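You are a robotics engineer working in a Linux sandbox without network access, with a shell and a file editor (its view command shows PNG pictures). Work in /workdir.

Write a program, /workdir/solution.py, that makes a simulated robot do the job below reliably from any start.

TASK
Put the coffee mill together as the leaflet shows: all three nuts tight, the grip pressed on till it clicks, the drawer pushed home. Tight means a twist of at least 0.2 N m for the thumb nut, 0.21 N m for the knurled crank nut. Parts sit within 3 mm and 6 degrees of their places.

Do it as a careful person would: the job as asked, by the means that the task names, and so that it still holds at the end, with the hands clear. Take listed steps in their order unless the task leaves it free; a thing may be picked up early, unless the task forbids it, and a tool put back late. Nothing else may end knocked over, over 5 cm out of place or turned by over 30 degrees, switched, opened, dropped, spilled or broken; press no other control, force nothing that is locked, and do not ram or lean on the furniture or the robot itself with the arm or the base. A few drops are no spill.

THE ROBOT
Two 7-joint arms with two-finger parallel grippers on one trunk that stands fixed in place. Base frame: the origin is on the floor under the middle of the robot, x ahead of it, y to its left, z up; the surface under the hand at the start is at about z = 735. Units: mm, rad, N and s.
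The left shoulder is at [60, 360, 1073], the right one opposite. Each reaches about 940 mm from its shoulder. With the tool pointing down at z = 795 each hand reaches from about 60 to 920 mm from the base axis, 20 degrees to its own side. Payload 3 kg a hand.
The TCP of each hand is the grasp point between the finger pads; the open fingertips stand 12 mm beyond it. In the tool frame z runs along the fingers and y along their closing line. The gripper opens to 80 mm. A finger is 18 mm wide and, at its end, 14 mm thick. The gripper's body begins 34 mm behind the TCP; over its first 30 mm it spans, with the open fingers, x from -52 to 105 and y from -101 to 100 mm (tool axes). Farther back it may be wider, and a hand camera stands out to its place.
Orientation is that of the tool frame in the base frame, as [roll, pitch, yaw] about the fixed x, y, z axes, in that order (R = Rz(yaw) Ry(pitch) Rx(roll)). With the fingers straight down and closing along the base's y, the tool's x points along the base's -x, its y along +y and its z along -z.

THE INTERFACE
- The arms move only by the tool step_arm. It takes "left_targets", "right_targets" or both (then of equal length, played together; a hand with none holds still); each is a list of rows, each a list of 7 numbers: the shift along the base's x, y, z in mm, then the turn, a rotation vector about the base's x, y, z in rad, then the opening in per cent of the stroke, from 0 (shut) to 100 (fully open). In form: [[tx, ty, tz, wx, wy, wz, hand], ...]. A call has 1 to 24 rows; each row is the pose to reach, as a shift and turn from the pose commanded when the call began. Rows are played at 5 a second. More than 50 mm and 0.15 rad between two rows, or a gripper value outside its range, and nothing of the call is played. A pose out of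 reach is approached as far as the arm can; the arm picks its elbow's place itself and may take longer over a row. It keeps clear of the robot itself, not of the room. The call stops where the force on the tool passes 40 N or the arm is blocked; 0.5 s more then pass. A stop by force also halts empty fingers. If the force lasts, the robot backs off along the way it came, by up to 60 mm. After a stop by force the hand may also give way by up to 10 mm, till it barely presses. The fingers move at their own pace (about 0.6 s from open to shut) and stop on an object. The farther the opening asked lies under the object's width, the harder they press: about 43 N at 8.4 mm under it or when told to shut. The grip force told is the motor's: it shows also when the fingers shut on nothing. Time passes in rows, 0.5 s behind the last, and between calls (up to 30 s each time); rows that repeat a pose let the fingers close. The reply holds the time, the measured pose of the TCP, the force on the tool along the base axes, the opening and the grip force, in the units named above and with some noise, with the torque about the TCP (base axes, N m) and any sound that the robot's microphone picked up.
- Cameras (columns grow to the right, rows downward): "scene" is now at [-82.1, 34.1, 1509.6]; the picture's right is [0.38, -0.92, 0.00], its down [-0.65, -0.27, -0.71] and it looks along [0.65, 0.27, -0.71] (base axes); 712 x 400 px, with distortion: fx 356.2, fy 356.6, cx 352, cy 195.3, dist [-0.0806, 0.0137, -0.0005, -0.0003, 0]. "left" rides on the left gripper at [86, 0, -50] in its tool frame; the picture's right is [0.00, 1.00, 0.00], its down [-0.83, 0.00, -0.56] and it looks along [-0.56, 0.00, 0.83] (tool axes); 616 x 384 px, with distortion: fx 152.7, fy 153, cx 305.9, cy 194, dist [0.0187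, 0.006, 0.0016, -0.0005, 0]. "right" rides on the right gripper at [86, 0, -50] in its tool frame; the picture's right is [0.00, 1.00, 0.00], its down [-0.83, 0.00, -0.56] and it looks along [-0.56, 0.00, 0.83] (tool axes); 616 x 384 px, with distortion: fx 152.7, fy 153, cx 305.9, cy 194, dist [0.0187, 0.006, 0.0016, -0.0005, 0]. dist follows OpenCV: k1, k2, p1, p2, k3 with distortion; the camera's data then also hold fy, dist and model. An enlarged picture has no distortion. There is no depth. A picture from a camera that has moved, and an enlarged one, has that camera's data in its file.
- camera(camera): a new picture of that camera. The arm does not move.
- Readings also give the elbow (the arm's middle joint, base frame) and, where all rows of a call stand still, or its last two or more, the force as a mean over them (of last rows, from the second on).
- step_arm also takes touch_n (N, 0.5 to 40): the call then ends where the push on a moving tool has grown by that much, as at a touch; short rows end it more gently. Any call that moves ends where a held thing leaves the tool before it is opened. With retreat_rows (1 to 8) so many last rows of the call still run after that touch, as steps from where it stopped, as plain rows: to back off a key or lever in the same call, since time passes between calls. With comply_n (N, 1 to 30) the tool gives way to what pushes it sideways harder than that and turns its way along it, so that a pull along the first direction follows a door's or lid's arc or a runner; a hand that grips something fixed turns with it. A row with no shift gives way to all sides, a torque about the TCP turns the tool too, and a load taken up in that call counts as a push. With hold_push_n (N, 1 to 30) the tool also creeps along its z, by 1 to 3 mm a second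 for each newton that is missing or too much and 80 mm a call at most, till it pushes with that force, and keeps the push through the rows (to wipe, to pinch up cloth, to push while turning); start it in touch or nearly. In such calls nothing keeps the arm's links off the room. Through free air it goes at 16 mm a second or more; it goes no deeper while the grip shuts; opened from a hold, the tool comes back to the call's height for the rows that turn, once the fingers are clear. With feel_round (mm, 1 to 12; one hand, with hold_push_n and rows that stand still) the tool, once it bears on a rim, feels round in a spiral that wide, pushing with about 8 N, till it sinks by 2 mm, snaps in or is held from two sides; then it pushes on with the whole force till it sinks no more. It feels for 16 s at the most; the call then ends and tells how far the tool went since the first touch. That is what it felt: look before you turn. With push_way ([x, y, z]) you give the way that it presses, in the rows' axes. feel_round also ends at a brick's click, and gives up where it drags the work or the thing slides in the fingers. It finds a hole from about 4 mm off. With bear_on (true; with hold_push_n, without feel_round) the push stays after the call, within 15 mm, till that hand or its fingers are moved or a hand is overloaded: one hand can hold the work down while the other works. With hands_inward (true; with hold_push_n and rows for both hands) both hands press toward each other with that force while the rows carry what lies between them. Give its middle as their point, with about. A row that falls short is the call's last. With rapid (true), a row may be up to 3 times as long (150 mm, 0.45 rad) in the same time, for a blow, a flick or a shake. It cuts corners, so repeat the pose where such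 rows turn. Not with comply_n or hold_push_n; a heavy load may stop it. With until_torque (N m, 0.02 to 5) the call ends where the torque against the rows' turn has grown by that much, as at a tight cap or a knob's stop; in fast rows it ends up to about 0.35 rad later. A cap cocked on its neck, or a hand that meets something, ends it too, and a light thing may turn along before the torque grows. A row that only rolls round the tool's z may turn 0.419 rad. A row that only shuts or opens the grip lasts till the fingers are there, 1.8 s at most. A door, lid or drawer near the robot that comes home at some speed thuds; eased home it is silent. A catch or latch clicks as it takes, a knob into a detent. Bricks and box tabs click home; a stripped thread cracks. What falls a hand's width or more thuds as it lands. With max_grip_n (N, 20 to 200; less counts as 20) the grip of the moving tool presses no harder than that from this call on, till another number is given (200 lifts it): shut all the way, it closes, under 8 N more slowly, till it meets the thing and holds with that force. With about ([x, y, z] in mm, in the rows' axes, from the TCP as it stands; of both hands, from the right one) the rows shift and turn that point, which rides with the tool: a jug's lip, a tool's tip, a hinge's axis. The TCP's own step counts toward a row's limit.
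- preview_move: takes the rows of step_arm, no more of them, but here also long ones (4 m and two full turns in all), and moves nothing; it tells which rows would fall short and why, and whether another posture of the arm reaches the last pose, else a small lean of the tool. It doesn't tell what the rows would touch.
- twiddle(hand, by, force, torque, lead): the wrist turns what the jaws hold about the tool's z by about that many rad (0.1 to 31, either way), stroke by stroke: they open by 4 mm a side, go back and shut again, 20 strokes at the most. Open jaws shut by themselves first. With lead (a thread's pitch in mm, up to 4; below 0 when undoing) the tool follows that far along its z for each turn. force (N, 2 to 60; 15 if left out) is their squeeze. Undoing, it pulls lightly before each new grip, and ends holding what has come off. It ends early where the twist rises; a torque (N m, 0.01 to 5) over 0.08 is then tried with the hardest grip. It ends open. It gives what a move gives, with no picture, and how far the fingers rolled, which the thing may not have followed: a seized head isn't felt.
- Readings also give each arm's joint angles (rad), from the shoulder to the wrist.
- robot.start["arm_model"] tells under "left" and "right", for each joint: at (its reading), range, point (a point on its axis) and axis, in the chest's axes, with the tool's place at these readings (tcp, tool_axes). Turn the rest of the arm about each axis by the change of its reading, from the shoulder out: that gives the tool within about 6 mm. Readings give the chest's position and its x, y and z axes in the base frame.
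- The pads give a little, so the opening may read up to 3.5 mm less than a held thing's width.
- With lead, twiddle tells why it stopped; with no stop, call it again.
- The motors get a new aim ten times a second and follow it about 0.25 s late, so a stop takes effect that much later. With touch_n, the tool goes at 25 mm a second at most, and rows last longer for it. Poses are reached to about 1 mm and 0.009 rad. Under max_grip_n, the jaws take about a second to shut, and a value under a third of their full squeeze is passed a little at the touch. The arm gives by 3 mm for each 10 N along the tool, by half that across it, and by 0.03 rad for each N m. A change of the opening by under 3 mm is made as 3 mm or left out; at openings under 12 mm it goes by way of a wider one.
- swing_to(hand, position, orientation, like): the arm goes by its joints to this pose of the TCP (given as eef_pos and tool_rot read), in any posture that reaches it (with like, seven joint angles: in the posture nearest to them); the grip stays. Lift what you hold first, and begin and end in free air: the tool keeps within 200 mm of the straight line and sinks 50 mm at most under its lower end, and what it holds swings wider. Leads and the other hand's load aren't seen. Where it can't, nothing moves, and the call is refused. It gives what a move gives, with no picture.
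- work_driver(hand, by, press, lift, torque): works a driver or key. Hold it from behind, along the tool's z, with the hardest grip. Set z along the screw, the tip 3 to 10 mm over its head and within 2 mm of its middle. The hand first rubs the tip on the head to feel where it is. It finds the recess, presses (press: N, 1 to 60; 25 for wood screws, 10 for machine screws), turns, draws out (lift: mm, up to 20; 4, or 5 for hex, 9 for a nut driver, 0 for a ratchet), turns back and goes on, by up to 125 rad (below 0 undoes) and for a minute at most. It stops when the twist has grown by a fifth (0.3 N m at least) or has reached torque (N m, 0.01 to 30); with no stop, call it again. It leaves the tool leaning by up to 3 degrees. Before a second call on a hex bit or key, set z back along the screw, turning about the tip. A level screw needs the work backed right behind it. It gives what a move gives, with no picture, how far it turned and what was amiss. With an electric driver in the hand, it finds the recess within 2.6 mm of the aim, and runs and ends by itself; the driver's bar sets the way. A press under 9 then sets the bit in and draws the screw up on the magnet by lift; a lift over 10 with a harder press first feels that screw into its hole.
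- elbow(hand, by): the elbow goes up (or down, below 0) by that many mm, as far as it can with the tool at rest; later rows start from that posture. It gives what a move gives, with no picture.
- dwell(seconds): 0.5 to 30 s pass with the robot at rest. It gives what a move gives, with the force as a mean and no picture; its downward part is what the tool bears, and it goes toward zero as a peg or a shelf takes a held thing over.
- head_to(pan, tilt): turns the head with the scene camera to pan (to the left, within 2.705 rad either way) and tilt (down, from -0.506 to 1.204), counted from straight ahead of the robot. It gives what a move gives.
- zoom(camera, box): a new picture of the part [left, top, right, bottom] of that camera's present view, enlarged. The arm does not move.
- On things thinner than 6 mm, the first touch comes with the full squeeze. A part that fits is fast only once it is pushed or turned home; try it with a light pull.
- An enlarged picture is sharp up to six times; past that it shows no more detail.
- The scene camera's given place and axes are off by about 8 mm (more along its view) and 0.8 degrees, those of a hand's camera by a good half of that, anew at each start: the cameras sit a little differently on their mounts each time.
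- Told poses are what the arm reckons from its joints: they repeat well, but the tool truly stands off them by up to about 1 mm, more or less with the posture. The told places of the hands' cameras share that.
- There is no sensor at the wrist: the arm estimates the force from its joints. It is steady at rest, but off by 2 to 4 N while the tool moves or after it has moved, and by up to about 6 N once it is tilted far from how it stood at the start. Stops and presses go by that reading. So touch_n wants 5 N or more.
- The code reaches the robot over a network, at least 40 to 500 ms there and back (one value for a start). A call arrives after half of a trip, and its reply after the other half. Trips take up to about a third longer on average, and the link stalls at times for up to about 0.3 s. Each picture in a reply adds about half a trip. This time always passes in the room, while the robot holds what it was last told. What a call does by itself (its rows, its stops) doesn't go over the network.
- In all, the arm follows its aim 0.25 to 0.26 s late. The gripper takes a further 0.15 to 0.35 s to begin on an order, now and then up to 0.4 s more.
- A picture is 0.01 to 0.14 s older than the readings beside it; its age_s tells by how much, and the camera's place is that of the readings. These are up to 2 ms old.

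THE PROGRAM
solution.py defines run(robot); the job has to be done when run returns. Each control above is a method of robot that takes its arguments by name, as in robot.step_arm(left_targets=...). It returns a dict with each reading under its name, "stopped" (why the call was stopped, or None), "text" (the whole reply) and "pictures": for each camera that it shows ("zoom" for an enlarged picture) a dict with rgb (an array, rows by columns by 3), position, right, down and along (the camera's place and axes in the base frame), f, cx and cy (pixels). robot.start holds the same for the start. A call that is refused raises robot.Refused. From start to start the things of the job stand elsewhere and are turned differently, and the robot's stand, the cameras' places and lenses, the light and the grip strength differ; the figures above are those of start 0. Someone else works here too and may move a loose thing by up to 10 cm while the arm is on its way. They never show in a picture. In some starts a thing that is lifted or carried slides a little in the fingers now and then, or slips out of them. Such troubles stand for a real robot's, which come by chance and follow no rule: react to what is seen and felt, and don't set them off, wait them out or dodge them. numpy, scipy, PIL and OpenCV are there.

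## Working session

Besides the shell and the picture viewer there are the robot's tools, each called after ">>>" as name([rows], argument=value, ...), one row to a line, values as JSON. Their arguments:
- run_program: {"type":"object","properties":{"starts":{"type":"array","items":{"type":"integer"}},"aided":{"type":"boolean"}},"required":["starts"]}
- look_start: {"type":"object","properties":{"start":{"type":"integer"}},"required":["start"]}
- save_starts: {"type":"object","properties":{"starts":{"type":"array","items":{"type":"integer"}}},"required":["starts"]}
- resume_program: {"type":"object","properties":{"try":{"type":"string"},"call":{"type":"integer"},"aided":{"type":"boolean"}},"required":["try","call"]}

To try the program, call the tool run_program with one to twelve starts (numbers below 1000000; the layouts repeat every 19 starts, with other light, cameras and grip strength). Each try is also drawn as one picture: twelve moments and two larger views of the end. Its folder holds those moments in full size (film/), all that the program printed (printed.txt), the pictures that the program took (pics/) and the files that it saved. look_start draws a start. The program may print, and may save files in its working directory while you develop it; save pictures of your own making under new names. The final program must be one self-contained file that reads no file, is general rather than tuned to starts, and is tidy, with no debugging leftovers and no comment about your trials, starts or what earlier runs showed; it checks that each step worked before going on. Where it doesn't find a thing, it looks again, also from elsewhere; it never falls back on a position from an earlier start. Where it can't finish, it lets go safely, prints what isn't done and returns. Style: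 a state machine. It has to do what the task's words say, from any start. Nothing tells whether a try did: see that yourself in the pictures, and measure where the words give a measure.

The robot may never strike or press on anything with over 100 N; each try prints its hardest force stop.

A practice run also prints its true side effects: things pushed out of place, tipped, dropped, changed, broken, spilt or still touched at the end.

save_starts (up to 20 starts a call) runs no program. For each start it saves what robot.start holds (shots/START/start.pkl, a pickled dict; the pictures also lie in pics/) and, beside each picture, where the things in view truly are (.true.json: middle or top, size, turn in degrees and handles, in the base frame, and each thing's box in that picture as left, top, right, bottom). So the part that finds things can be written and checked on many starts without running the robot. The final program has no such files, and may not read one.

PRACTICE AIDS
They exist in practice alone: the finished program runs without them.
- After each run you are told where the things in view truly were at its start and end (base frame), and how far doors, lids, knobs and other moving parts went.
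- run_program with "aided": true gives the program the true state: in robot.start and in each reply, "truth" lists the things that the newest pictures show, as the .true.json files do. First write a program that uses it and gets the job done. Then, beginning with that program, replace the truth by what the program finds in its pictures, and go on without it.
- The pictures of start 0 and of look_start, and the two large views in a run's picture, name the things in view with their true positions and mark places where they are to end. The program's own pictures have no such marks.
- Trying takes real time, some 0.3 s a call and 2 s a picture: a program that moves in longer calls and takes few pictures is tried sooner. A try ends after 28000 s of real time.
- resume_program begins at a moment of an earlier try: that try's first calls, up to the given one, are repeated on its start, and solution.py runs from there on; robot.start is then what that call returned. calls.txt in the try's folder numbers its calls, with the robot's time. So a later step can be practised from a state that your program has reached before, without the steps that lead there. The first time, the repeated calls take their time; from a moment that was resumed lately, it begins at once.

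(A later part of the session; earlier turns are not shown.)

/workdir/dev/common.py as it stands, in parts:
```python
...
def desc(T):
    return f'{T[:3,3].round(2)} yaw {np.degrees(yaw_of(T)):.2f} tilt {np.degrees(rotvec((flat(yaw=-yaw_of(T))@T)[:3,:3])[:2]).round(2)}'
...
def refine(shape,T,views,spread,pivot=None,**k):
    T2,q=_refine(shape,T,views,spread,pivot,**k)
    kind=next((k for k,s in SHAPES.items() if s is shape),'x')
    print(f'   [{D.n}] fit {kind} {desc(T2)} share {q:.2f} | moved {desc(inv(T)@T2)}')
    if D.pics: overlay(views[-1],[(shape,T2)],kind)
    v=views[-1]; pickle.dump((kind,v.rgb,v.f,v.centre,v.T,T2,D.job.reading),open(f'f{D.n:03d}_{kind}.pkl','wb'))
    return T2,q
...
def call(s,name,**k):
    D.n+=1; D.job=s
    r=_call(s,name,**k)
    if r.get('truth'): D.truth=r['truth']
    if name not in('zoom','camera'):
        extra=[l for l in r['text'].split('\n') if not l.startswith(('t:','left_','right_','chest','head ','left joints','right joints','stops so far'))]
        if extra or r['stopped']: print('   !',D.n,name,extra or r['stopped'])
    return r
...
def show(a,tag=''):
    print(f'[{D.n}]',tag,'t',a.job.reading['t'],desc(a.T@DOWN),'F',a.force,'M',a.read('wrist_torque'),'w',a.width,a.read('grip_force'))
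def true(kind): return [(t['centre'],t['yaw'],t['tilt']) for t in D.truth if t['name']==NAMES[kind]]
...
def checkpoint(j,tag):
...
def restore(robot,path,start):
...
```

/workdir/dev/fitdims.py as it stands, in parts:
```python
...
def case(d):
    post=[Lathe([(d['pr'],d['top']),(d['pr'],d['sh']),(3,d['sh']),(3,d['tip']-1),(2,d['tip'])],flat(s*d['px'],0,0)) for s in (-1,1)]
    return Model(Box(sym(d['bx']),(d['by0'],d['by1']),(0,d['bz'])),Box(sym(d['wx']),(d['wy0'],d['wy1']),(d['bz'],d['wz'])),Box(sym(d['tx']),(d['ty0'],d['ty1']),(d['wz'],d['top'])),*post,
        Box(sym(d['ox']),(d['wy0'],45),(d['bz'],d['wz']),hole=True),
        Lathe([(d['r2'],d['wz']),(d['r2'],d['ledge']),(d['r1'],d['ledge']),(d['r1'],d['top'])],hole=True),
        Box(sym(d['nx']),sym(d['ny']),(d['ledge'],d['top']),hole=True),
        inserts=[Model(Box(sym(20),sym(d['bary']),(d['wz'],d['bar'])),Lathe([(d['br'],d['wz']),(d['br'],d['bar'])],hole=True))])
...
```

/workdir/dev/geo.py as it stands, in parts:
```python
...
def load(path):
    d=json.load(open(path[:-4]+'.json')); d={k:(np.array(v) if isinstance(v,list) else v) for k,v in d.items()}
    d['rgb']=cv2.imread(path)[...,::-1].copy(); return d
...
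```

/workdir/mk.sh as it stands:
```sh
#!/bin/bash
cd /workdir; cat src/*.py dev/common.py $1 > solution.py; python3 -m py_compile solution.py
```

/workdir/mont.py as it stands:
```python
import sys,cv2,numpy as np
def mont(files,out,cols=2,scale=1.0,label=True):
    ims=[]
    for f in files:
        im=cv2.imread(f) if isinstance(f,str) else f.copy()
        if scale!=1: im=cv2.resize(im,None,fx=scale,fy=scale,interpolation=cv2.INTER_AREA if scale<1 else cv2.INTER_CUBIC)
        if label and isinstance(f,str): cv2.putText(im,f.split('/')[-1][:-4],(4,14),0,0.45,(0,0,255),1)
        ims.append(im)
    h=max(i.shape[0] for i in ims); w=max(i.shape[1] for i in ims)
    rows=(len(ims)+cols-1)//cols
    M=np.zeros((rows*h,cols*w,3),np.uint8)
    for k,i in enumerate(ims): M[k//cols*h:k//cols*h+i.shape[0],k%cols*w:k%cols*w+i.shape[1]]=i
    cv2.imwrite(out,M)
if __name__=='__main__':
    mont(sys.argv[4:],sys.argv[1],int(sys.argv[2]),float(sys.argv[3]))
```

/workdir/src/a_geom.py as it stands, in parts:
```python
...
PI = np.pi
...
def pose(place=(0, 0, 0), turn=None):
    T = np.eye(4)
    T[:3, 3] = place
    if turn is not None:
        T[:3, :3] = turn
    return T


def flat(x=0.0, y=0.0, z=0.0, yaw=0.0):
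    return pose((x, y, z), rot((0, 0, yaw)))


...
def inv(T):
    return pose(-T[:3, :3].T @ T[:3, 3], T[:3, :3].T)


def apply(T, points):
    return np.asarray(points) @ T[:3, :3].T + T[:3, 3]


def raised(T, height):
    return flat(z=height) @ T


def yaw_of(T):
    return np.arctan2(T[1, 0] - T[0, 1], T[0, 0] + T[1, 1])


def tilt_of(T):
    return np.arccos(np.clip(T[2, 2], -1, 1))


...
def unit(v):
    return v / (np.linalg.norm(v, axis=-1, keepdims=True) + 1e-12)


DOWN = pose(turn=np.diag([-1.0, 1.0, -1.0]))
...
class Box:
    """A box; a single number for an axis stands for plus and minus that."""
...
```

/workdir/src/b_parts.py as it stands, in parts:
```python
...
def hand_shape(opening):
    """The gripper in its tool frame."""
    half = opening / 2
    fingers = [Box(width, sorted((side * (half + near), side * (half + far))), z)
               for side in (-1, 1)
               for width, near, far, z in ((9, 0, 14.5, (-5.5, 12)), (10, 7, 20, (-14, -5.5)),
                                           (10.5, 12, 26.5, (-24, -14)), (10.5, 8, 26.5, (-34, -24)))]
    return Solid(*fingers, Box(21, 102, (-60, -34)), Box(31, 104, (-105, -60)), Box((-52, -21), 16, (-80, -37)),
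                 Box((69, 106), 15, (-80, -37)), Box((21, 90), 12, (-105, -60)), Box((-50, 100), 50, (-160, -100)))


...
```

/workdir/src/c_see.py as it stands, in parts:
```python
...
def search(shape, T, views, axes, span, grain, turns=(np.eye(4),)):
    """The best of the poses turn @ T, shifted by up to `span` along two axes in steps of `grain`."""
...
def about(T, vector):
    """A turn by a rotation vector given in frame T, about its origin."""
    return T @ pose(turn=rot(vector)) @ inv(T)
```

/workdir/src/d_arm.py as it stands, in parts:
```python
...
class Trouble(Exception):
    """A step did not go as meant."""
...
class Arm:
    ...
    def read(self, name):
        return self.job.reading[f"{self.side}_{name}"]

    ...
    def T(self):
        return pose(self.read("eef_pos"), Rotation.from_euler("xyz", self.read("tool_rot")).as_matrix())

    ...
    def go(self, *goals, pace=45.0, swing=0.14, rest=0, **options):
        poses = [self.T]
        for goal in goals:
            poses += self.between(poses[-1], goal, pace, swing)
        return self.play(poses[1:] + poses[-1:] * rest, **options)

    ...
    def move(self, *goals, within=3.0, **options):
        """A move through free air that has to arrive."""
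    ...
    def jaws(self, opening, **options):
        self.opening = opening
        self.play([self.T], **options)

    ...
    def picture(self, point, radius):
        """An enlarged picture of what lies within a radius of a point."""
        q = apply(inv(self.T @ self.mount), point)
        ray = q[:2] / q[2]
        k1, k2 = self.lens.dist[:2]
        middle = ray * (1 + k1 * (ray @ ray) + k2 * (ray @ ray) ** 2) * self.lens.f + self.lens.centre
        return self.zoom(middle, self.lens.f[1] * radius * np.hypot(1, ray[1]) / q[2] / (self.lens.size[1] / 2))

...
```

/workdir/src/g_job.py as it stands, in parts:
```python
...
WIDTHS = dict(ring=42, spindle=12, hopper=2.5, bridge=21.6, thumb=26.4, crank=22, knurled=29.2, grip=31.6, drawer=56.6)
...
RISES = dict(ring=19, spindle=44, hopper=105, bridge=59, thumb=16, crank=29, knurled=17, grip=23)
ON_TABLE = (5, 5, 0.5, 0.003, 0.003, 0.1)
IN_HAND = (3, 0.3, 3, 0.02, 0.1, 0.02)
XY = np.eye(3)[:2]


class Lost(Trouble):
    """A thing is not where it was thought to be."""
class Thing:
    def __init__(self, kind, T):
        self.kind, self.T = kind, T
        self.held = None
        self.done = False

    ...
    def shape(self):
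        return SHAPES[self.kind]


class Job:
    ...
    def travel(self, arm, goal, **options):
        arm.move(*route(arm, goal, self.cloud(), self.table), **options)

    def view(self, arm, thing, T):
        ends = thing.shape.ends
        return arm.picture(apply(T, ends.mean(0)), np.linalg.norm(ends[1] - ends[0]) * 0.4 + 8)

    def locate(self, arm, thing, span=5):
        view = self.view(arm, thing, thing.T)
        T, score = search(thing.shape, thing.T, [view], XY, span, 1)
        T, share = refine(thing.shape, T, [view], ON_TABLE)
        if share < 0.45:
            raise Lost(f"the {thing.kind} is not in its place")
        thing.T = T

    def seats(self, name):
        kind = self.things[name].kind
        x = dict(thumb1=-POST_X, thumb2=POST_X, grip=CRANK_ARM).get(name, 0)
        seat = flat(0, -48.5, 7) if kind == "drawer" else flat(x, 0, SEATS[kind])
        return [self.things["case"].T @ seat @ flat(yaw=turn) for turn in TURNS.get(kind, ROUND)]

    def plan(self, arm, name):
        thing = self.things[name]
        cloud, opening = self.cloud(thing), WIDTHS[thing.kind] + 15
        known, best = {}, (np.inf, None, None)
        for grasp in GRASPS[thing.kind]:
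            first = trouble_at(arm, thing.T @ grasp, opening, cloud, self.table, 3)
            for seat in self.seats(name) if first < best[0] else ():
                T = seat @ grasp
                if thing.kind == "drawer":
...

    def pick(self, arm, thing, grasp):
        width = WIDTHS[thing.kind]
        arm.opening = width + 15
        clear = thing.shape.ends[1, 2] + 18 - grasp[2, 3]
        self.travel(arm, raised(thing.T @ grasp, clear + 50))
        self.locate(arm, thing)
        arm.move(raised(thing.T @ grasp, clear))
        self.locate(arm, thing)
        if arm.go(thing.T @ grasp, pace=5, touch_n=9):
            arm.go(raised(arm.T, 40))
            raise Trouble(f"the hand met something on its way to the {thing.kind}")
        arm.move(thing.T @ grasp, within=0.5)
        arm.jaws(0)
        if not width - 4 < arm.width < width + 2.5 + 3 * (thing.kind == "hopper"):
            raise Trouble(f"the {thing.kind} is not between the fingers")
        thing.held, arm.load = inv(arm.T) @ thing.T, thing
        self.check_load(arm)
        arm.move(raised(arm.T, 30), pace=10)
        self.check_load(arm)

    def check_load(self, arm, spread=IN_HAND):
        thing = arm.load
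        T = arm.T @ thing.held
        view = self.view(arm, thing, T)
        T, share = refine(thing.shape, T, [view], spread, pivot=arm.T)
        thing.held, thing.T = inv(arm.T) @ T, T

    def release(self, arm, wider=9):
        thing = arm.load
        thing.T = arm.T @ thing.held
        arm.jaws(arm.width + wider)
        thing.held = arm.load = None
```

View /workdir/runs/007_start2/o005_hand.jpg

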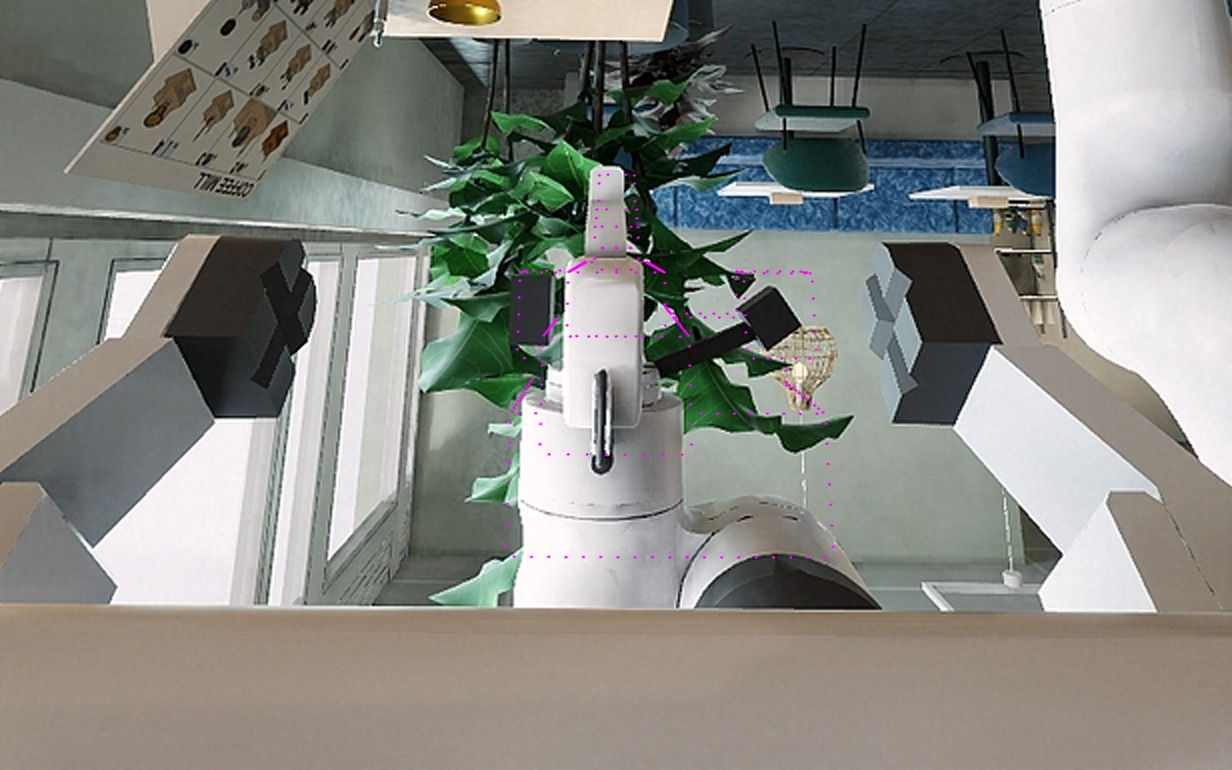

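>>> run_program(starts=[2], aided=true)

```text
start 2: the program ran to its end; ended at 71 s after 67 calls; force stops 0; side effects: none; picture: runs/008_start2/film.png
truly, at the start (base frame, mm): coffee mill case middle [626.0, 311.0, 808.0], turned -163.0 degrees; ring burr middle [459.0, 700.0, 748.0], turned 71.0 degrees; burr spindle middle [654.0, 555.0, 804.0], turned -89.0 degrees; brass mill hopper middle [611.0, 743.0, 757.0], turned 163.0 degrees; bearing bridge middle [479.0, 548.0, 740.0], turned 78.0 degrees; mill crank middle [637.0, -55.0, 748.0], turned -12.0 degrees; wooden mill drawer middle [436.0, 376.0, 754.0], turned 177.0 degrees; thumb nut middle [584.0, 64.0, 742.0], turned 51.0 degrees; thumb nut middle [718.0, 156.0, 742.0], turned -121.0 degrees; knurled crank nut middle [396.0, 183.0, 745.0], turned 21.0 degrees; crank grip middle [458.0, 85.0, 752.0], turned -107.0 degrees; table up button middle [345.0, -10.0, 692.0], slid to -0.0 (shut 0.0, open 2.0); table down button middle [345.0, -53.0, 692.0], slid to -0.0 (shut 0.0, open 2.0); spindle block middle [654.0, 555.0, 742.0], turned -89.0 degrees
truly, at the end (base frame, mm): coffee mill case middle [626.0, 311.0, 808.0], turned -163.0 degrees; ring burr middle [625.0, 312.0, 820.0], turned 17.0 degrees; burr spindle middle [583.0, 317.0, 845.0], turned -100.0 degrees; brass mill hopper middle [611.0, 743.0, 757.0], turned 163.0 degrees; bearing bridge middle [479.0, 548.0, 740.0], turned 78.0 degrees; mill crank middle [637.0, -55.0, 748.0], turned -12.0 degrees; wooden mill drawer middle [436.0, 376.0, 754.0], turned 177.0 degrees; thumb nut middle [584.0, 64.0, 742.0], turned 51.0 degrees; thumb nut middle [718.0, 156.0, 742.0], turned -121.0 degrees; knurled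 crank nut middle [396.0, 183.0, 745.0], turned 21.0 degrees; crank grip middle [458.0, 85.0, 752.0], turned -107.0 degrees; sit-stand table top middle [696.0, 395.0, 688.0], slid to -0.0 (shut 0.0, open 400.0); spindle block middle [654.0, 555.0, 742.0], turned -89.0 degrees; coffee mill leaflet middle [826.0, 669.0, 868.0], turned -97.0 degrees
truly, parts that move: table up button slides from 0 (shut) to 2 (open) mm: -0 at the start, -0 to -0 on the way, -0 at the end; table down button slides from 0 (shut) to 2 (open) mm: -0 at the start, -0 to -0 on the way, -0 at the end; sit-stand table top slides from 0 (shut) to 400 (open) mm: -0 at the start, -0 to -0 on the way, -0 at the end
.12 -0.16 78.18] yaw -178.52 tilt [-1.71 -3.3 ] [([625.0, 311.0, 821.0], 16.0, 17)] [([626.0, 311.0, 808.0], -163.0, 0)]
=== checkpoint 38 ring done
spindle 0.000629052492070747 [ 0.  0. 90.] yaw 45.00 tilt [0. 0.] [626.14 311.14 796.32] yaw -73.19 tilt [-0.2   0.07]
   [40] fit spindle [653.84 554.49 748.48] yaw -89.95 tilt [-0.02 -0.  ] share 0.80 | moved [-0.49 -0.15 -0.02] yaw -0.95 tilt [-0.02 -0.  ]
   [42] fit spindle [653.87 554.55 748.5 ] yaw -91.66 tilt [-0.04  0.02] share 0.87 | moved [-0.06  0.02  0.01] yaw -1.71 tilt [-0.01  0.02]
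   [49] fit spindle [653.88 554.25 748.53] yaw -91.65 tilt [-0.38  0.01] share 0.91 | moved [0.3  0.02 0.03] yaw 0.01 tilt [-0.35 -0.01]
   [51] fit spindle [653.52 553.98 778.84] yaw -91.52 tilt [-1.16  0.51] share 0.88 | moved [-0.31 -0.27  0.02] yaw 0.03 tilt [-0.65  0.63]
[51] picked t 56.9 [653.8 554.9 868.5] yaw -46.90 tilt [-0.32 -0.  ] F [ 0.2  0.9 -3.3] M [0.03, 0.05, -0.19] w 11.2 40.7
held [-1.72 -1.56 89.63] yaw 44.61 tilt [ 0.15 -1.18]
[55] over t 62.1 [624.1 312.6 932. ] yaw -28.40 tilt [-0.02 -0.97] F [-0.5 -0.4 -1.3] M [0.25, 0.08, -0.3] w 11.2 40.3
   [56] fit spindle [625.86 311.28 841.85] yaw -73.06 tilt [-0.5  0.3] share 0.90 | moved [ 0.09  0.15 -0.51] yaw -0.06 tilt [-0.23  0.27]
   [57] fit case [625.54 311.44 733.99] yaw -163.28 tilt [-0.05 -0.17] share 0.88 | moved [ 0.27 -0.4  -0.33] yaw -0.08 tilt [0.02 0.03]
[61] aligned t 65.8 [623.2 312.4 930.1] yaw -28.51 tilt [-0.02 -0.92] F [-1.1  1.6 -2.5] M [-0.09, 0.03, -0.12] w 11.2 41.2
[623.37 312.99 886.12] yaw -28.61 tilt [ 0.04 -1.38]
=== checkpoint 61 spindle over
   ! 62 step_arm ["stopped in row 3 (left hand): the force on the tool changed by as much as was asked; the commanded pose now lies on the row's line, as far along as the tool got"]
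[62] down t 67.0 [623.7 312.4 928.1] yaw -28.51 tilt [ 0.09 -0.97] F [-2.8 -1.5 -1. ] M [0.23, -0.1, -0.26] w 11.2 40.7
left [ 0.33 -0.59 41.98]
   [63] fit spindle [625.52 311.26 837.77] yaw -73.26 tilt [-0.55  0.53] share 0.94 | moved [-0.03 -0.01 -0.18] yaw -0.09 tilt [-0.13  0.15]
[66] clear t 70.4 [623.6 312.8 987.9] yaw -28.91 tilt [-0.02 -0.97] F [-0.1  0.6 -0.3] M [0.18, 0.11, -0.14] w 20.3 0.0
   [67] fit spindle [625.07 311.48 837.65] yaw -73.26 tilt [-0.76  1.08] share 0.14 | moved [-0.33 -0.37 -0.13] yaw 0.00 tilt [-0.21  0.55]
in case [  0.74  -0.26 103.66] yaw 90.01 tilt [-0.59  1.02] [([583.0, 317.0, 845.0], -100.0, 66)] [([626.0, 311.0, 808.0], -163.0, 0)]
=== checkpoint 67 spindle done
```

```bash
cd /workdir && sed -n 13,45p runs/008_start2/printed.txt; cd runs/008_start2; ls *.jpg | tr '\n' ' '; python3 ../../mont.py /tmp/m.png 3 1 $(ls o0[1-3]*.jpg | sed -n 2,10p)
```

```text
cal 0.9722222222222222 [ 89.23   2.14 -53.3 ] yaw 89.62 tilt [-34.17  -0.32]
   [8] fit case [626.12 311.41 734.3 ] yaw -163.33 tilt [-0.   -0.03] share 0.92 | moved [-0.24 -0.36 -0.2 ] yaw -0.33 tilt [-0.   -0.03]
   [10] fit case [625.67 310.97 734.39] yaw -163.38 tilt [ 0.   -0.24] share 0.90 | moved [0.56 0.29 0.09] yaw -0.05 tilt [ 0.   -0.21]
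=== checkpoint 10 start
ring 4.378270893098522 [ 0.  0. 29.] yaw -45.00 tilt [0. 0.] [625.94 311.05 800.39] yaw 16.62 tilt [-0.    0.24]
   [12] fit ring [459.44 699.55 734.84] yaw 72.27 tilt [-0.   -0.02] share 0.76 | moved [-0.61  0.39  0.34] yaw 1.27 tilt [-0.   -0.02]
   [14] fit ring [459.67 699.56 734.6 ] yaw 72.38 tilt [0.01 0.02] share 0.88 | moved [ 0.08 -0.22 -0.24] yaw 0.11 tilt [0.02 0.04]
   [21] fit ring [459.61 698.91 734.93] yaw 72.08 tilt [0.03 0.22] share 0.93 | moved [-0.64 -0.14  0.33] yaw -0.30 tilt [0.02 0.2 ]
   [23] fit ring [459.39 698.5  765.  ] yaw 72.19 tilt [-0.1   0.21] share 0.85 | moved [ 0.1  -0.13 -0.02] yaw 0.11 tilt [-0.05 -0.09]
[23] picked t 29.9 [459.7 698.8 793.6] yaw 27.59 tilt [-0.03  0.  ] F [-0.4  0.1 -1.7] M [0.1, -0.04, -0.25] w 41.6 41.4
held [ 0.27 -0.25 28.6 ] yaw -44.60 tilt [ 0.19 -0.08]
[26] over t 35.8 [626.5 311.1 849.6] yaw -27.77 tilt [ 0.21 -0.  ] F [-1.9  0.8 -2. ] M [-0.01, -0.11, -0.18] w 41.6 41.0
   [27] fit ring [625.98 311.42 821.04] yaw 16.65 tilt [0.2  0.06] share 0.87 | moved [-0.12  0.17  0.04] yaw -0.18 tilt [0.13 0.02]
   [28] fit case [625.91 311.14 734.32] yaw -163.19 tilt [-0.07 -0.2 ] share 0.82 | moved [-0.28 -0.09 -0.07] yaw 0.19 tilt [-0.07  0.04]
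[32] aligned t 39.5 [626.6 310.5 847.6] yaw -27.82 tilt [0.21 0.  ] F [-0.8  2.  -1.5] M [-0.15, -0.05, -0.19] w 41.6 40.7
[626.73 310.9  828.88] yaw -27.61 tilt [0.02 0.01]
=== checkpoint 32 ring over
   ! 33 step_arm ["stopped in row 5 (left hand): the force on the tool changed by as much as was asked; the commanded pose now lies on the row's line, as far along as the tool got"]
[33] down t 41.0 [626.8 310.8 841.5] yaw -27.82 tilt [ 0.26 -0.06] F [-2.2  1.8  0.4] M [0.06, -0.13, -0.15] w 41.6 41.0
left [ 0.07 -0.1  12.62]
   [34] fit ring [627.47 310.55 813.1 ] yaw 16.58 tilt [-2.14 -2.55] share 0.89 | moved [ 0.95 -0.89  0.17] yaw -0.02 tilt [-2.34 -2.53]
[37] clear t 44.2 [627.1 310.1 902.1] yaw -27.48 tilt [0.21 0.11] F [-1.4 -1.3 -0.8] M [0.3, -0.11, -0.09] w 50.4 0.1
   [38] fit ring [627.22 311.61 812.49] yaw 18.29 tilt [-1.63 -3.11] share 0.22 | moved [ 0.04  1.11 -0.57] yaw 1.69 tilt [ 0.59 -0.62]
in case [-1.12 -0.16 78.18] yaw -178.52 tilt [-1.71 -3.3 ] [([625.0, 311.0, 821.0], 16.0, 17)] [([626.0, 311.0, 808.0], -163.0, 0)]
=== checkpoint 38 ring done
spindle 0.000629052492070747 [ 0.  0. 90.] yaw 45.00 tilt [0. 0.] [626.14 311.14 796.32] yaw -73.19 tilt [-0.2   0.07]
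   [40] fit spindle [653.84 554.49 748.48] yaw -89.95 tilt [-0.02 -0.  ] share 0.80 | moved [-0.49 -0.15 -0.02] yaw -0.95 tilt [-0.02 -0.  ]
   [42] fit spindle [653.87 554.55 748.5 ] yaw -91.66 tilt [-0.04  0.02] share 0.87 | moved [-0.06  0.02  0.01] yaw -1.71 tilt [-0.01  0.02]
   [49] fit spindle [653.88 554.25 748.53] yaw -91.65 tilt [-0.38  0.01] share 0.91 | moved [0.3  0.02 0.03] yaw 0.01 tilt [-0.35 -0.01]
   [51] fit spindle [653.52 553.98 778.84] yaw -91.52 tilt [-1.16  0.51] share 0.88 | moved [-0.31 -0.27  0.02] yaw 0.03 tilt [-0.65  0.63]
[51] picked t 56.9 [653.8 554.9 868.5] yaw -46.90 tilt [-0.32 -0.  ] F [ 0.2  0.9 -3.3] M [0.03, 0.05, -0.19] w 11.2 40.7
held [-1.72 -1.56 89.63] yaw 44.61 tilt [ 0.15 -1.18]
[55] over t 62.1 [624.1 312.6 932. ] yaw -28.40 tilt [-0.02 -0.97] F [-0.5 -0.4 -1.3] M [0.25, 0.08, -0.3] w 11.2 40.3
o005_hand.jpg o008_case.jpg o010_case.jpg o012_ring.jpg o014_ring.jpg o021_ring.jpg o023_ring.jpg o027_ring.jpg o028_case.jpg o034_ring.jpg o035_s.jpg o038_ring.jpg o040_spindle.jpg o042_spindle.jpg o049_spindle.jpg o051_spindle.jpg o056_spindle.jpg o057_case.jpg o063_spindle.jpg o064_s.jpg o067_spindle.jpg 
```

View /tmp/m.png

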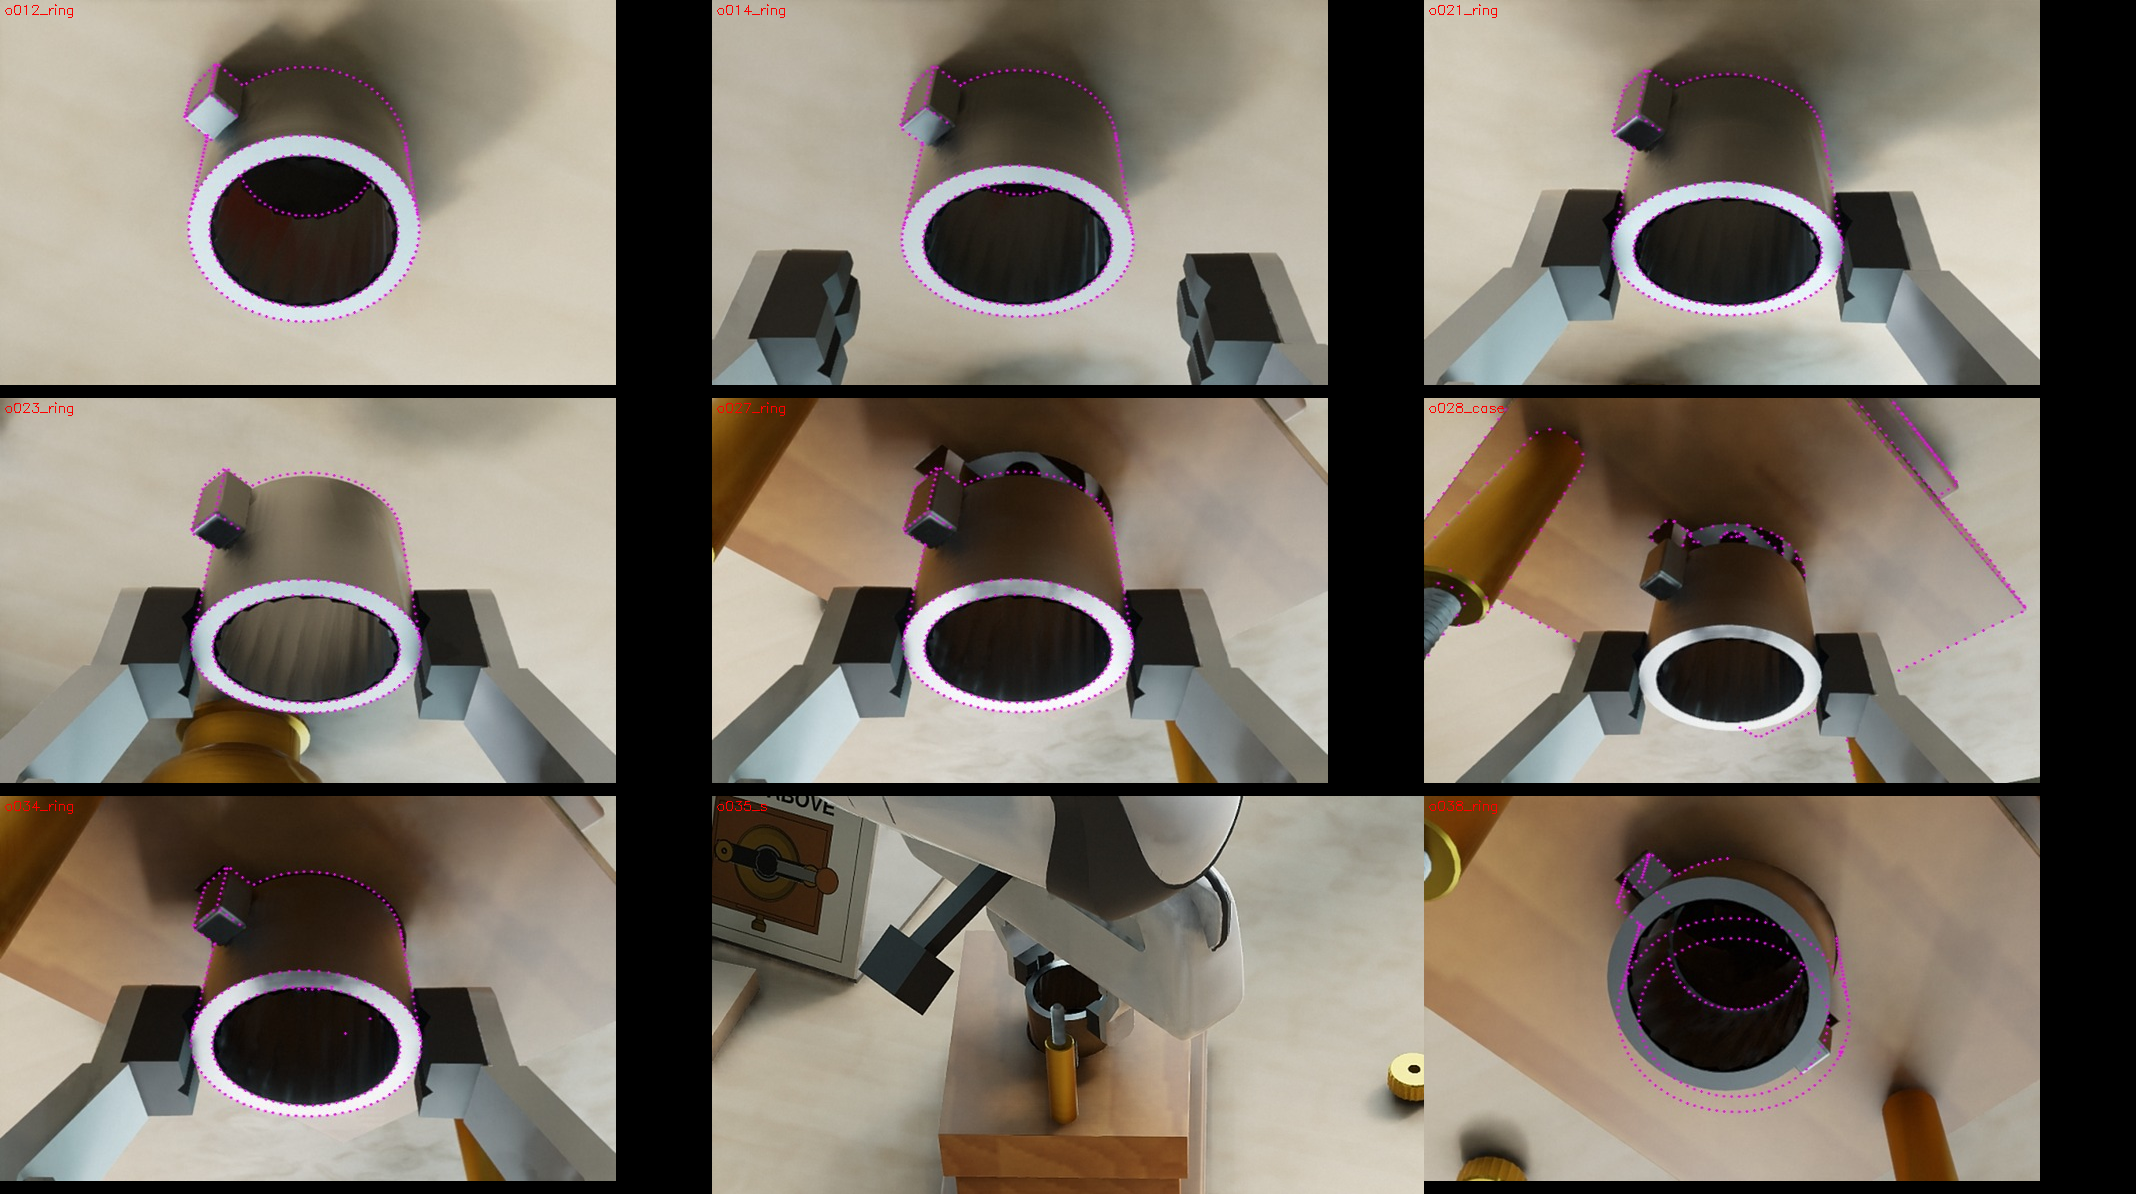

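```bash
cd /workdir && python3 - <<'E'
s=open('src/b_parts.py').read()
s=s.replace("Box((69, 106), 15, (-80, -37)), Box((21, 90), 12, (-105, -60)), Box((-50, 100), 50, (-160, -100)))","Box((68, 106), 15, (-78, -37)), Box((21, 70), 9, (-105, -62)), Box(46, 104, (-160, -98)))")
open('src/b_parts.py','w').write(s)
E
cat > dev/e5.py <<'E'
def run(robot):
    j=restore(robot,'008_start2/ck032.pkl',2); a,b=j.arms
    th=a.load; case=j.things['case']
    goal=case.T@flat(z=66,yaw=PI)@inv(th.held); show(a)
    a.go(raised(goal,15.5),pace=2); show(a)
    r=j.call('step_arm',left_targets=[[0,0,0,0,0,0,0]]*4,hold_push_n=8,feel_round=3); show(a,'felt'); print('left',(a.T-goal)[:3,3])
    j.check_load(a); print(desc(inv(case.T)@th.T),true('ring'),true('case'))
    r=j.call('step_arm',left_targets=[[0,0,0,0,0,0,0]]*15,hold_push_n=8,comply_n=2); show(a,'push'); print('left',(a.T-goal)[:3,3])
    j.check_load(a); print(desc(inv(case.T)@th.T),true('ring'),true('case'))
    j.release(a); a.move(raised(a.T,60),pace=15); show(a,'clear')
    v=j.view(a,th,th.T); v.blinds+=[(t.shape,t.T) for t in j.things.values() if t is not th]
    th.T,q=refine(th.shape,th.T,[v],(1,1,1,.03,.03,.05)); print('in case',desc(inv(case.T)@th.T),true(th.kind),true('case'))
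    checkpoint(j,'ring done')
E
./mk.sh dev/e5.py
```

```text
(no output)
```

>>> resume_program(try="008_start2", call=32, aided=true)

```text
start 2: the program ran to its end; ended at 55 s after 9 calls; force stops 0; side effects: none; picture: runs/009_start2/film.png
truly, at the start (base frame, mm): coffee mill case middle [626.0, 311.0, 808.0], turned -163.0 degrees; ring burr middle [459.0, 700.0, 748.0], turned 71.0 degrees; burr spindle middle [654.0, 555.0, 804.0], turned -89.0 degrees; brass mill hopper middle [611.0, 743.0, 757.0], turned 163.0 degrees; bearing bridge middle [479.0, 548.0, 740.0], turned 78.0 degrees; mill crank middle [637.0, -55.0, 748.0], turned -12.0 degrees; wooden mill drawer middle [436.0, 376.0, 754.0], turned 177.0 degrees; thumb nut middle [584.0, 64.0, 742.0], turned 51.0 degrees; thumb nut middle [718.0, 156.0, 742.0], turned -121.0 degrees; knurled crank nut middle [396.0, 183.0, 745.0], turned 21.0 degrees; crank grip middle [458.0, 85.0, 752.0], turned -107.0 degrees; table up button middle [345.0, -10.0, 692.0], slid to -0.0 (shut 0.0, open 2.0); table down button middle [345.0, -53.0, 692.0], slid to -0.0 (shut 0.0, open 2.0); spindle block middle [654.0, 555.0, 742.0], turned -89.0 degrees
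truly, at the end (base frame, mm): coffee mill case middle [626.0, 311.0, 808.0], turned -163.0 degrees; ring burr middle [625.0, 311.0, 820.0], turned 16.0 degrees; burr spindle middle [654.0, 555.0, 804.0], turned -89.0 degrees; brass mill hopper middle [611.0, 743.0, 757.0], turned 163.0 degrees; bearing bridge middle [479.0, 548.0, 740.0], turned 78.0 degrees; mill crank middle [637.0, -55.0, 748.0], turned -12.0 degrees; wooden mill drawer middle [436.0, 376.0, 754.0], turned 177.0 degrees; thumb nut middle [584.0, 64.0, 742.0], turned 51.0 degrees; thumb nut middle [718.0, 156.0, 742.0], turned -121.0 degrees; knurled crank nut middle [396.0, 183.0, 745.0], turned 21.0 degrees; crank grip middle [458.0, 85.0, 752.0], turned -107.0 degrees; sit-stand table top middle [696.0, 395.0, 688.0], slid to -0.0 (shut 0.0, open 400.0); spindle block middle [654.0, 555.0, 742.0], turned -89.0 degrees; coffee mill leaflet middle [826.0, 669.0, 868.0], turned -97.0 degrees
truly, parts that move: table up button slides from 0 (shut) to 2 (open) mm: -0 at the start, -0 to -0 on the way, -0 at the end; table down button slides from 0 (shut) to 2 (open) mm: -0 at the start, -0 to -0 on the way, -0 at the end; sit-stand table top slides from 0 (shut) to 400 (open) mm: -0 at the start, -0 to -0 on the way, -0 at the end
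[32]  t 39.5 [626.5 310.5 847.7] yaw -27.82 tilt [0.21 0.  ] F [-0.8  2.  -1.5] M [-0.15, -0.05, -0.19] w 41.6 41.2
[33]  t 40.5 [626.7 310.5 844.3] yaw -27.31 tilt [ 0.21 -0.  ] F [-0.8  0.2 -1.2] M [0.08, -0.08, -0.11] w 41.6 41.1
   ! 34 step_arm ['the left tool went since the first touch: [-3.3, 1.4, -4.1]', 'stopped in row 4 (left hand): it sank and bears again, or is held from two sides; the commanded pose is now the measured one']
[34] felt t 47.0 [624.3 312.3 837.8] yaw -27.58 tilt [ 1.41 -0.97] F [-1.2 -0.2  0.1] M [0.04, -0.05, -0.09] w 41.6 40.9
left [-2.43  1.4   8.92]
   [35] fit ring [624.38 312.73 809.92] yaw 16.80 tilt [-0.95 -2.35] share 0.30 | moved [-0.14 -0.15  0.69] yaw -0.02 tilt [-1.33 -0.87]
[ 1.27 -2.05 75.6 ] yaw 179.99 tilt [-1.02 -2.55] [([626.0, 312.0, 823.0], 16.0, 12)] [([626.0, 311.0, 808.0], -163.0, 0)]
[36] push t 50.7 [624.2 312.3 837.8] yaw -27.46 tilt [ 1.52 -1.32] F [-0.3 -0.8  7.5] M [0.04, -0.09, -0.08] w 41.6 41.1
left [-2.53  1.4   8.92]
   [37] fit ring [624.24 312.85 809.97] yaw 16.68 tilt [-0.9  -2.62] share 0.28 | moved [-0.16  0.2   0.06] yaw -0.24 tilt [0.2  0.06]
[ 1.37 -2.2  75.64] yaw 179.87 tilt [-0.97 -2.82] [([626.0, 312.0, 823.0], 16.0, 12)] [([626.0, 311.0, 808.0], -163.0, 0)]
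[40] clear t 55.0 [624.8 312.  898.1] yaw -27.58 tilt [ 1.41 -1.2 ] F [ 0.1  0.3 -0.1] M [0.09, 0.04, -0.1] w 50.4 0.2
   [41] fit ring [623.95 312.82 809.5 ] yaw 16.01 tilt [ 0.76 -2.34] share 0.33 | moved [-0.31  0.06 -0.46] yaw -0.70 tilt [1.63 0.29]
in case [ 1.66 -2.26 75.17] yaw 179.21 tilt [ 0.69 -2.54] [([625.0, 311.0, 820.0], 16.0, 15)] [([626.0, 311.0, 808.0], -163.0, 0)]
=== checkpoint 41 ring done
```

```bash
cd /workdir && python3 - <<'E'
s=open('src/g_job.py').read()
a=s.index("    def view(self, arm, thing, T):"); b=s.index("    def seats(self")
s=s[:a]+'''    def view(self, arm, thing, T):
        """A close picture of a thing at a pose, with all that may hide it."""
        ends = thing.shape.ends
        view = arm.picture(apply(T, ends.mean(0)), np.linalg.norm(ends[1] - ends[0]) * 0.36 + 8)
        view.blinds += self.blinds(thing)
        return view

    def blinds(self, thing):
        for arm in self.arms:
            if arm.load:
                arm.load.T = arm.T @ arm.load.held
        return [(other.shape, other.T) for other in self.things.values()
                if other is not thing and np.linalg.norm(other.T[:2, 3] - thing.T[:2, 3]) < 220]

    def locate(self, arm, thing, earlier=(), span=5):
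        view = self.view(arm, thing, thing.T)
        T, score = search(thing.shape, thing.T, [view], XY, span, 1)
        T, share = refine(thing.shape, T, [view], ON_TABLE)
        if share < 0.45:
            raise Lost(f"the {thing.kind} is not in its place")
        if earlier and np.linalg.norm((T - thing.T)[:3, 3]) < 1.5:
            T, share = refine(thing.shape, T, [*earlier, view], ON_TABLE, reaches=(4, 3, 2.5))
        thing.T = T
        return view

'''+s[b:]
a=s.index("    def pick(self")
s=s[:a]+'''    def pick(self, arm, thing, grasp):
        width = WIDTHS[thing.kind]
        arm.opening = width + 15
        clear = thing.shape.ends[1, 2] + 18 - grasp[2, 3]
        self.travel(arm, raised(thing.T @ grasp, clear + 60))
        high = self.locate(arm, thing)
        arm.move(raised(thing.T @ grasp, clear))
        self.locate(arm, thing, [high])
        if arm.go(thing.T @ grasp, pace=5, touch_n=9):
            arm.go(raised(arm.T, 40))
            raise Trouble(f"the hand met something on its way to the {thing.kind}")
        arm.move(thing.T @ grasp, within=0.5)
        arm.jaws(0)
        if not width - 4 < arm.width < width + 2.5 + 3 * (thing.kind == "hopper"):
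            raise Trouble(f"the {thing.kind} is not between the fingers")
        view = self.view(arm, thing, thing.T)
        T, share = refine(thing.shape, thing.T, [view], (1, 1, 0.03, 0.01, 0.01, 0.05))
        free, _ = refine(thing.shape, T, [view], IN_HAND, pivot=arm.T)
        thing.held, thing.bias, arm.load = inv(arm.T) @ T, inv(T) @ free, thing
        arm.move(raised(arm.T, 30), pace=10)
        self.check_load(arm)

    def check_load(self, arm):
        thing = arm.load
        T = arm.T @ thing.held @ thing.bias
        view = self.view(arm, thing, T)
        found, share = refine(thing.shape, T, [view], IN_HAND, pivot=arm.T)
        if share < 0.6:
            pivot = arm.T @ pose((0, 0, 5))
            found, _ = search(thing.shape, T, [view], arm.T[:3, [0, 2]].T, 8, 1,
                              [about(pivot, (0, a, 0)) for a in np.arange(-0.3, 0.31, 0.05)])
            found, share = refine(thing.shape, found, [view], IN_HAND, pivot=arm.T)
        slip = inv(T) @ found
        if np.linalg.norm(slip[:3, 3]) > 0.5 or tilt_of(slip) > 0.012:
            thing.held = inv(arm.T) @ found @ inv(thing.bias)
        thing.T = arm.T @ thing.held

    def sight_case(self, arm):
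        case = self.things["case"]
        view = arm.picture(apply(case.T, (0, 0, 85)), 55)
        view.blinds += self.blinds(case)
        T, share = refine(case.shape, case.T, [view], (1, 1, 0.15, 0.001, 0.001, 0.01))
        self.move_case(T)

    def move_case(self, T):
        change = T @ inv(self.things["case"].T)
        for thing in self.things.values():
            if thing.done or thing.kind == "case":
                thing.T = change @ thing.T

    def seat(self, arm, seat):
        """Lowers the load onto its seat (given in the case's frame); where it catches, tries a little aside."""
        thing, case = arm.load, self.things["case"]
        rise = RISES[thing.kind]
        self.travel(arm, raised(case.T @ seat @ inv(thing.held), rise + 1))
        self.check_load(arm)
        self.sight_case(arm)
        aim, tries = np.zeros(3), iter(NUDGES)
        aside = np.zeros(3)
        for _ in range(16):
            before = thing.held
            goal = pose(aim + aside) @ case.T @ seat @ inv(thing.held)
            arm.move(raised(goal, rise), within=0.3)
            stop = arm.go(raised(goal, -2.5), pace=1.6, touch_n=6)
            self.check_load(arm)
            left = (inv(case.T @ seat) @ thing.T)[2, 3]
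            print("   left", round(left, 2), "aim", aim, aside, desc(inv(case.T @ seat) @ thing.T))
            if left < 1.2:
                return
            tipped = (arm.T @ (thing.held - before))[:3, 2] * (1, 1, 0)
            if np.linalg.norm(tipped) > 0.02:
                aim += 0.6 * unit(tipped)
            else:
                aside = flat(yaw=yaw_of(arm.T @ DOWN))[:3, :2] @ next(tries)
            rise = min(RISES[thing.kind], left + 4)
            arm.move(raised(arm.T, rise - left), pace=5)
        raise Trouble(f"the {thing.kind} does not go onto its seat")

    def release(self, arm, wider=9):
        thing = arm.load
        thing.T = arm.T @ thing.held
        arm.jaws(arm.width + wider)
        thing.held = arm.load = None
'''
s=s.replace('XY = np.eye(3)[:2]','XY = np.eye(3)[:2]\nNUDGES = [r * np.array([np.cos(a), np.sin(a)]) for r, n in ((0.8, 6), (1.6, 10)) for a in np.arange(n) * 2 * PI / n]')
s=s.replace("        self.held = None\n        self.done","        self.held = self.bias = None\n        self.done")
open('src/g_job.py','w').write(s)
E
cat > dev/e6.py <<'E'
def after(j,a,th):
    case=j.things['case']
    j.release(a); a.move(raised(a.T,max(30,915-a.T[2,3]+20)),pace=15); show(a,'clear')
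    v=j.view(a,th,th.T)
    th.T,q=refine(th.shape,th.T,[v],(1,1,1,.03,.03,.05)); print('in case',desc(inv(case.T)@th.T),true(th.kind),true('case')); th.done=True
def run(robot):
    j=restore(robot,'008_start2/ck010.pkl',2); a,b=j.arms
    case=j.things['case']
    for name in('ring','spindle','hopper'):
        th=j.things[name]
        cost,grasp,seat=j.plan(a,name); print(name,cost,desc(grasp@DOWN),desc(seat))
        j.pick(a,th,grasp); show(a,'picked'); print('held',desc(inv(th.held)@DOWN))
        checkpoint(j,name+' picked')
        j.seat(a,inv(case.T)@seat); show(a,'seated')
        after(j,a,th)
        checkpoint(j,name+' done')
E
./mk.sh dev/e6.py
```

```text
(no output)
```

>>> resume_program(try="008_start2", call=10, aided=true)

```text
start 2: the program crashed; ended at 215 s after 189 calls; force stops 0; side effects: cmill hopper is still touched; picture: runs/010_start2/film.png
truly, at the start (base frame, mm): coffee mill case middle [626.0, 311.0, 808.0], turned -163.0 degrees; ring burr middle [459.0, 700.0, 748.0], turned 71.0 degrees; burr spindle middle [654.0, 555.0, 804.0], turned -89.0 degrees; brass mill hopper middle [611.0, 743.0, 757.0], turned 163.0 degrees; bearing bridge middle [479.0, 548.0, 740.0], turned 78.0 degrees; mill crank middle [637.0, -55.0, 748.0], turned -12.0 degrees; wooden mill drawer middle [436.0, 376.0, 754.0], turned 177.0 degrees; thumb nut middle [584.0, 64.0, 742.0], turned 51.0 degrees; thumb nut middle [718.0, 156.0, 742.0], turned -121.0 degrees; knurled crank nut middle [396.0, 183.0, 745.0], turned 21.0 degrees; crank grip middle [458.0, 85.0, 752.0], turned -107.0 degrees; table up button middle [345.0, -10.0, 692.0], slid to -0.0 (shut 0.0, open 2.0); table down button middle [345.0, -53.0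, 692.0], slid to -0.0 (shut 0.0, open 2.0); spindle block middle [654.0, 555.0, 742.0], turned -89.0 degrees
truly, at the end (base frame, mm): coffee mill case middle [626.0, 311.0, 808.0], turned -163.0 degrees; ring burr middle [627.0, 312.0, 814.0], turned 17.0 degrees; burr spindle middle [626.0, 311.0, 852.0], turned -80.0 degrees; brass mill hopper middle [619.0, 310.0, 860.0], turned 70.0 degrees; bearing bridge middle [479.0, 548.0, 740.0], turned 78.0 degrees; mill crank middle [637.0, -55.0, 748.0], turned -12.0 degrees; wooden mill drawer middle [436.0, 376.0, 754.0], turned 177.0 degrees; thumb nut middle [584.0, 64.0, 742.0], turned 51.0 degrees; thumb nut middle [718.0, 156.0, 742.0], turned -121.0 degrees; knurled crank nut middle [396.0, 183.0, 745.0], turned 21.0 degrees; crank grip middle [458.0, 85.0, 752.0], turned -107.0 degrees; sit-stand table top middle [696.0, 395.0, 688.0], slid to -0.0 (shut 0.0, open 400.0); spindle block middle [654.0, 555.0, 742.0], turned -89.0 degrees; coffee mill leaflet middle [837.0, 678.0, 868.0], turned -94.0 degrees
truly, parts that move: table up button slides from 0 (shut) to 2 (open) mm: -0 at the start, -0 to -0 on the way, -0 at the end; table down button slides from 0 (shut) to 2 (open) mm: -0 at the start, -0 to -0 on the way, -0 at the end; sit-stand table top slides from 0 (shut) to 400 (open) mm: -0 at the start, -0 to -0 on the way, -0 at the end
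re 0.29 | moved [0.43 0.27 0.29] yaw 0.26 tilt [0.39 0.63]
   [177] fit hopper [627.58 312.47 832.45] yaw 62.23 tilt [0.33 1.91] share 0.33 | moved [ 1.65 -0.41  0.04] yaw -0.14 tilt [-0.39 -0.03]
   left 17.49 aim [-0.38  0.2   0.  ] [0. 0. 0.] [ 1.42 -0.71 17.49] yaw 1.30 tilt [-0.08  2.44]
   ! 183 step_arm ["stopped in row 6 (left hand): the force on the tool changed by as much as was asked; the commanded pose now lies on the row's line, as far along as the tool got"]
   [184] fit hopper [626.07 312.24 831.63] yaw 60.51 tilt [ 0.63 -1.16] share 0.36 | moved [-0.66  0.7  -0.29] yaw -0.28 tilt [ 0.44 -0.45]
   [184] fit hopper [626.57 314.37 828.96] yaw 57.87 tilt [-0.02 -5.38] share 0.40 | moved [ 0.24 -0.52  0.3 ] yaw -0.16 tilt [-0.49  0.36]
   left 13.89 aim [-0.2   0.77  0.  ] [0. 0. 0.] [ 2.64  1.14 13.89] yaw -3.07 tilt [-0.47 -4.85]
   ! 190 step_arm ["stopped in row 6 (left hand): the force on the tool changed by as much as was asked; the commanded pose now lies on the row's line, as far along as the tool got"]
   [191] fit hopper [626.28 311.72 829.14] yaw 61.24 tilt [ 0.91 -0.33] share 0.37 | moved [ 0.4  -0.35  0.37] yaw 0.25 tilt [-0.12  0.47]
   [191] fit hopper [628.06 309.63 832.97] yaw 64.87 tilt [0.66 5.61] share 0.41 | moved [ 0.3  -0.33 -0.27] yaw -0.34 tilt [-0.32 -1.05]
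   left 18.07 aim [-0.54  0.27  0.  ] [0. 0. 0.] [-0.85 -2.54 18.07] yaw 3.95 tilt [0.26 6.15]
   ! 197 step_arm ["stopped in row 5 (left hand): the force on the tool changed by as much as was asked; the commanded pose now lies on the row's line, as far along as the tool got"]
   [198] fit hopper [626.07 312.04 832.15] yaw 60.86 tilt [ 0.43 -0.65] share 0.36 | moved [-0.18 -0.15 -0.34] yaw 0.06 tilt [-0.2  -0.22]
   [198] fit hopper [624.45 314.96 829.15] yaw 58.11 tilt [ 1.55 -5.27] share 0.39 | moved [-0.44  0.52  0.35] yaw 0.10 tilt [0.66 0.13]
   left 14.08 aim [-0.32  0.83  0.  ] [0. 0. 0.] [ 2.14  3.29 14.08] yaw -2.82 tilt [ 1.1  -4.75]
Traceback (most recent call last):
  File "solution.py", line 886, in run
    j.seat(a,inv(case.T)@seat); show(a,'seated')
    ~~~~~~^^^^^^^^^^^^^^^^^^^^
  File "solution.py", line 789, in seat
    raise Trouble(f"the {thing.kind} does not go onto its seat")
<run_path>.Trouble: the hopper does not go onto its seat
```

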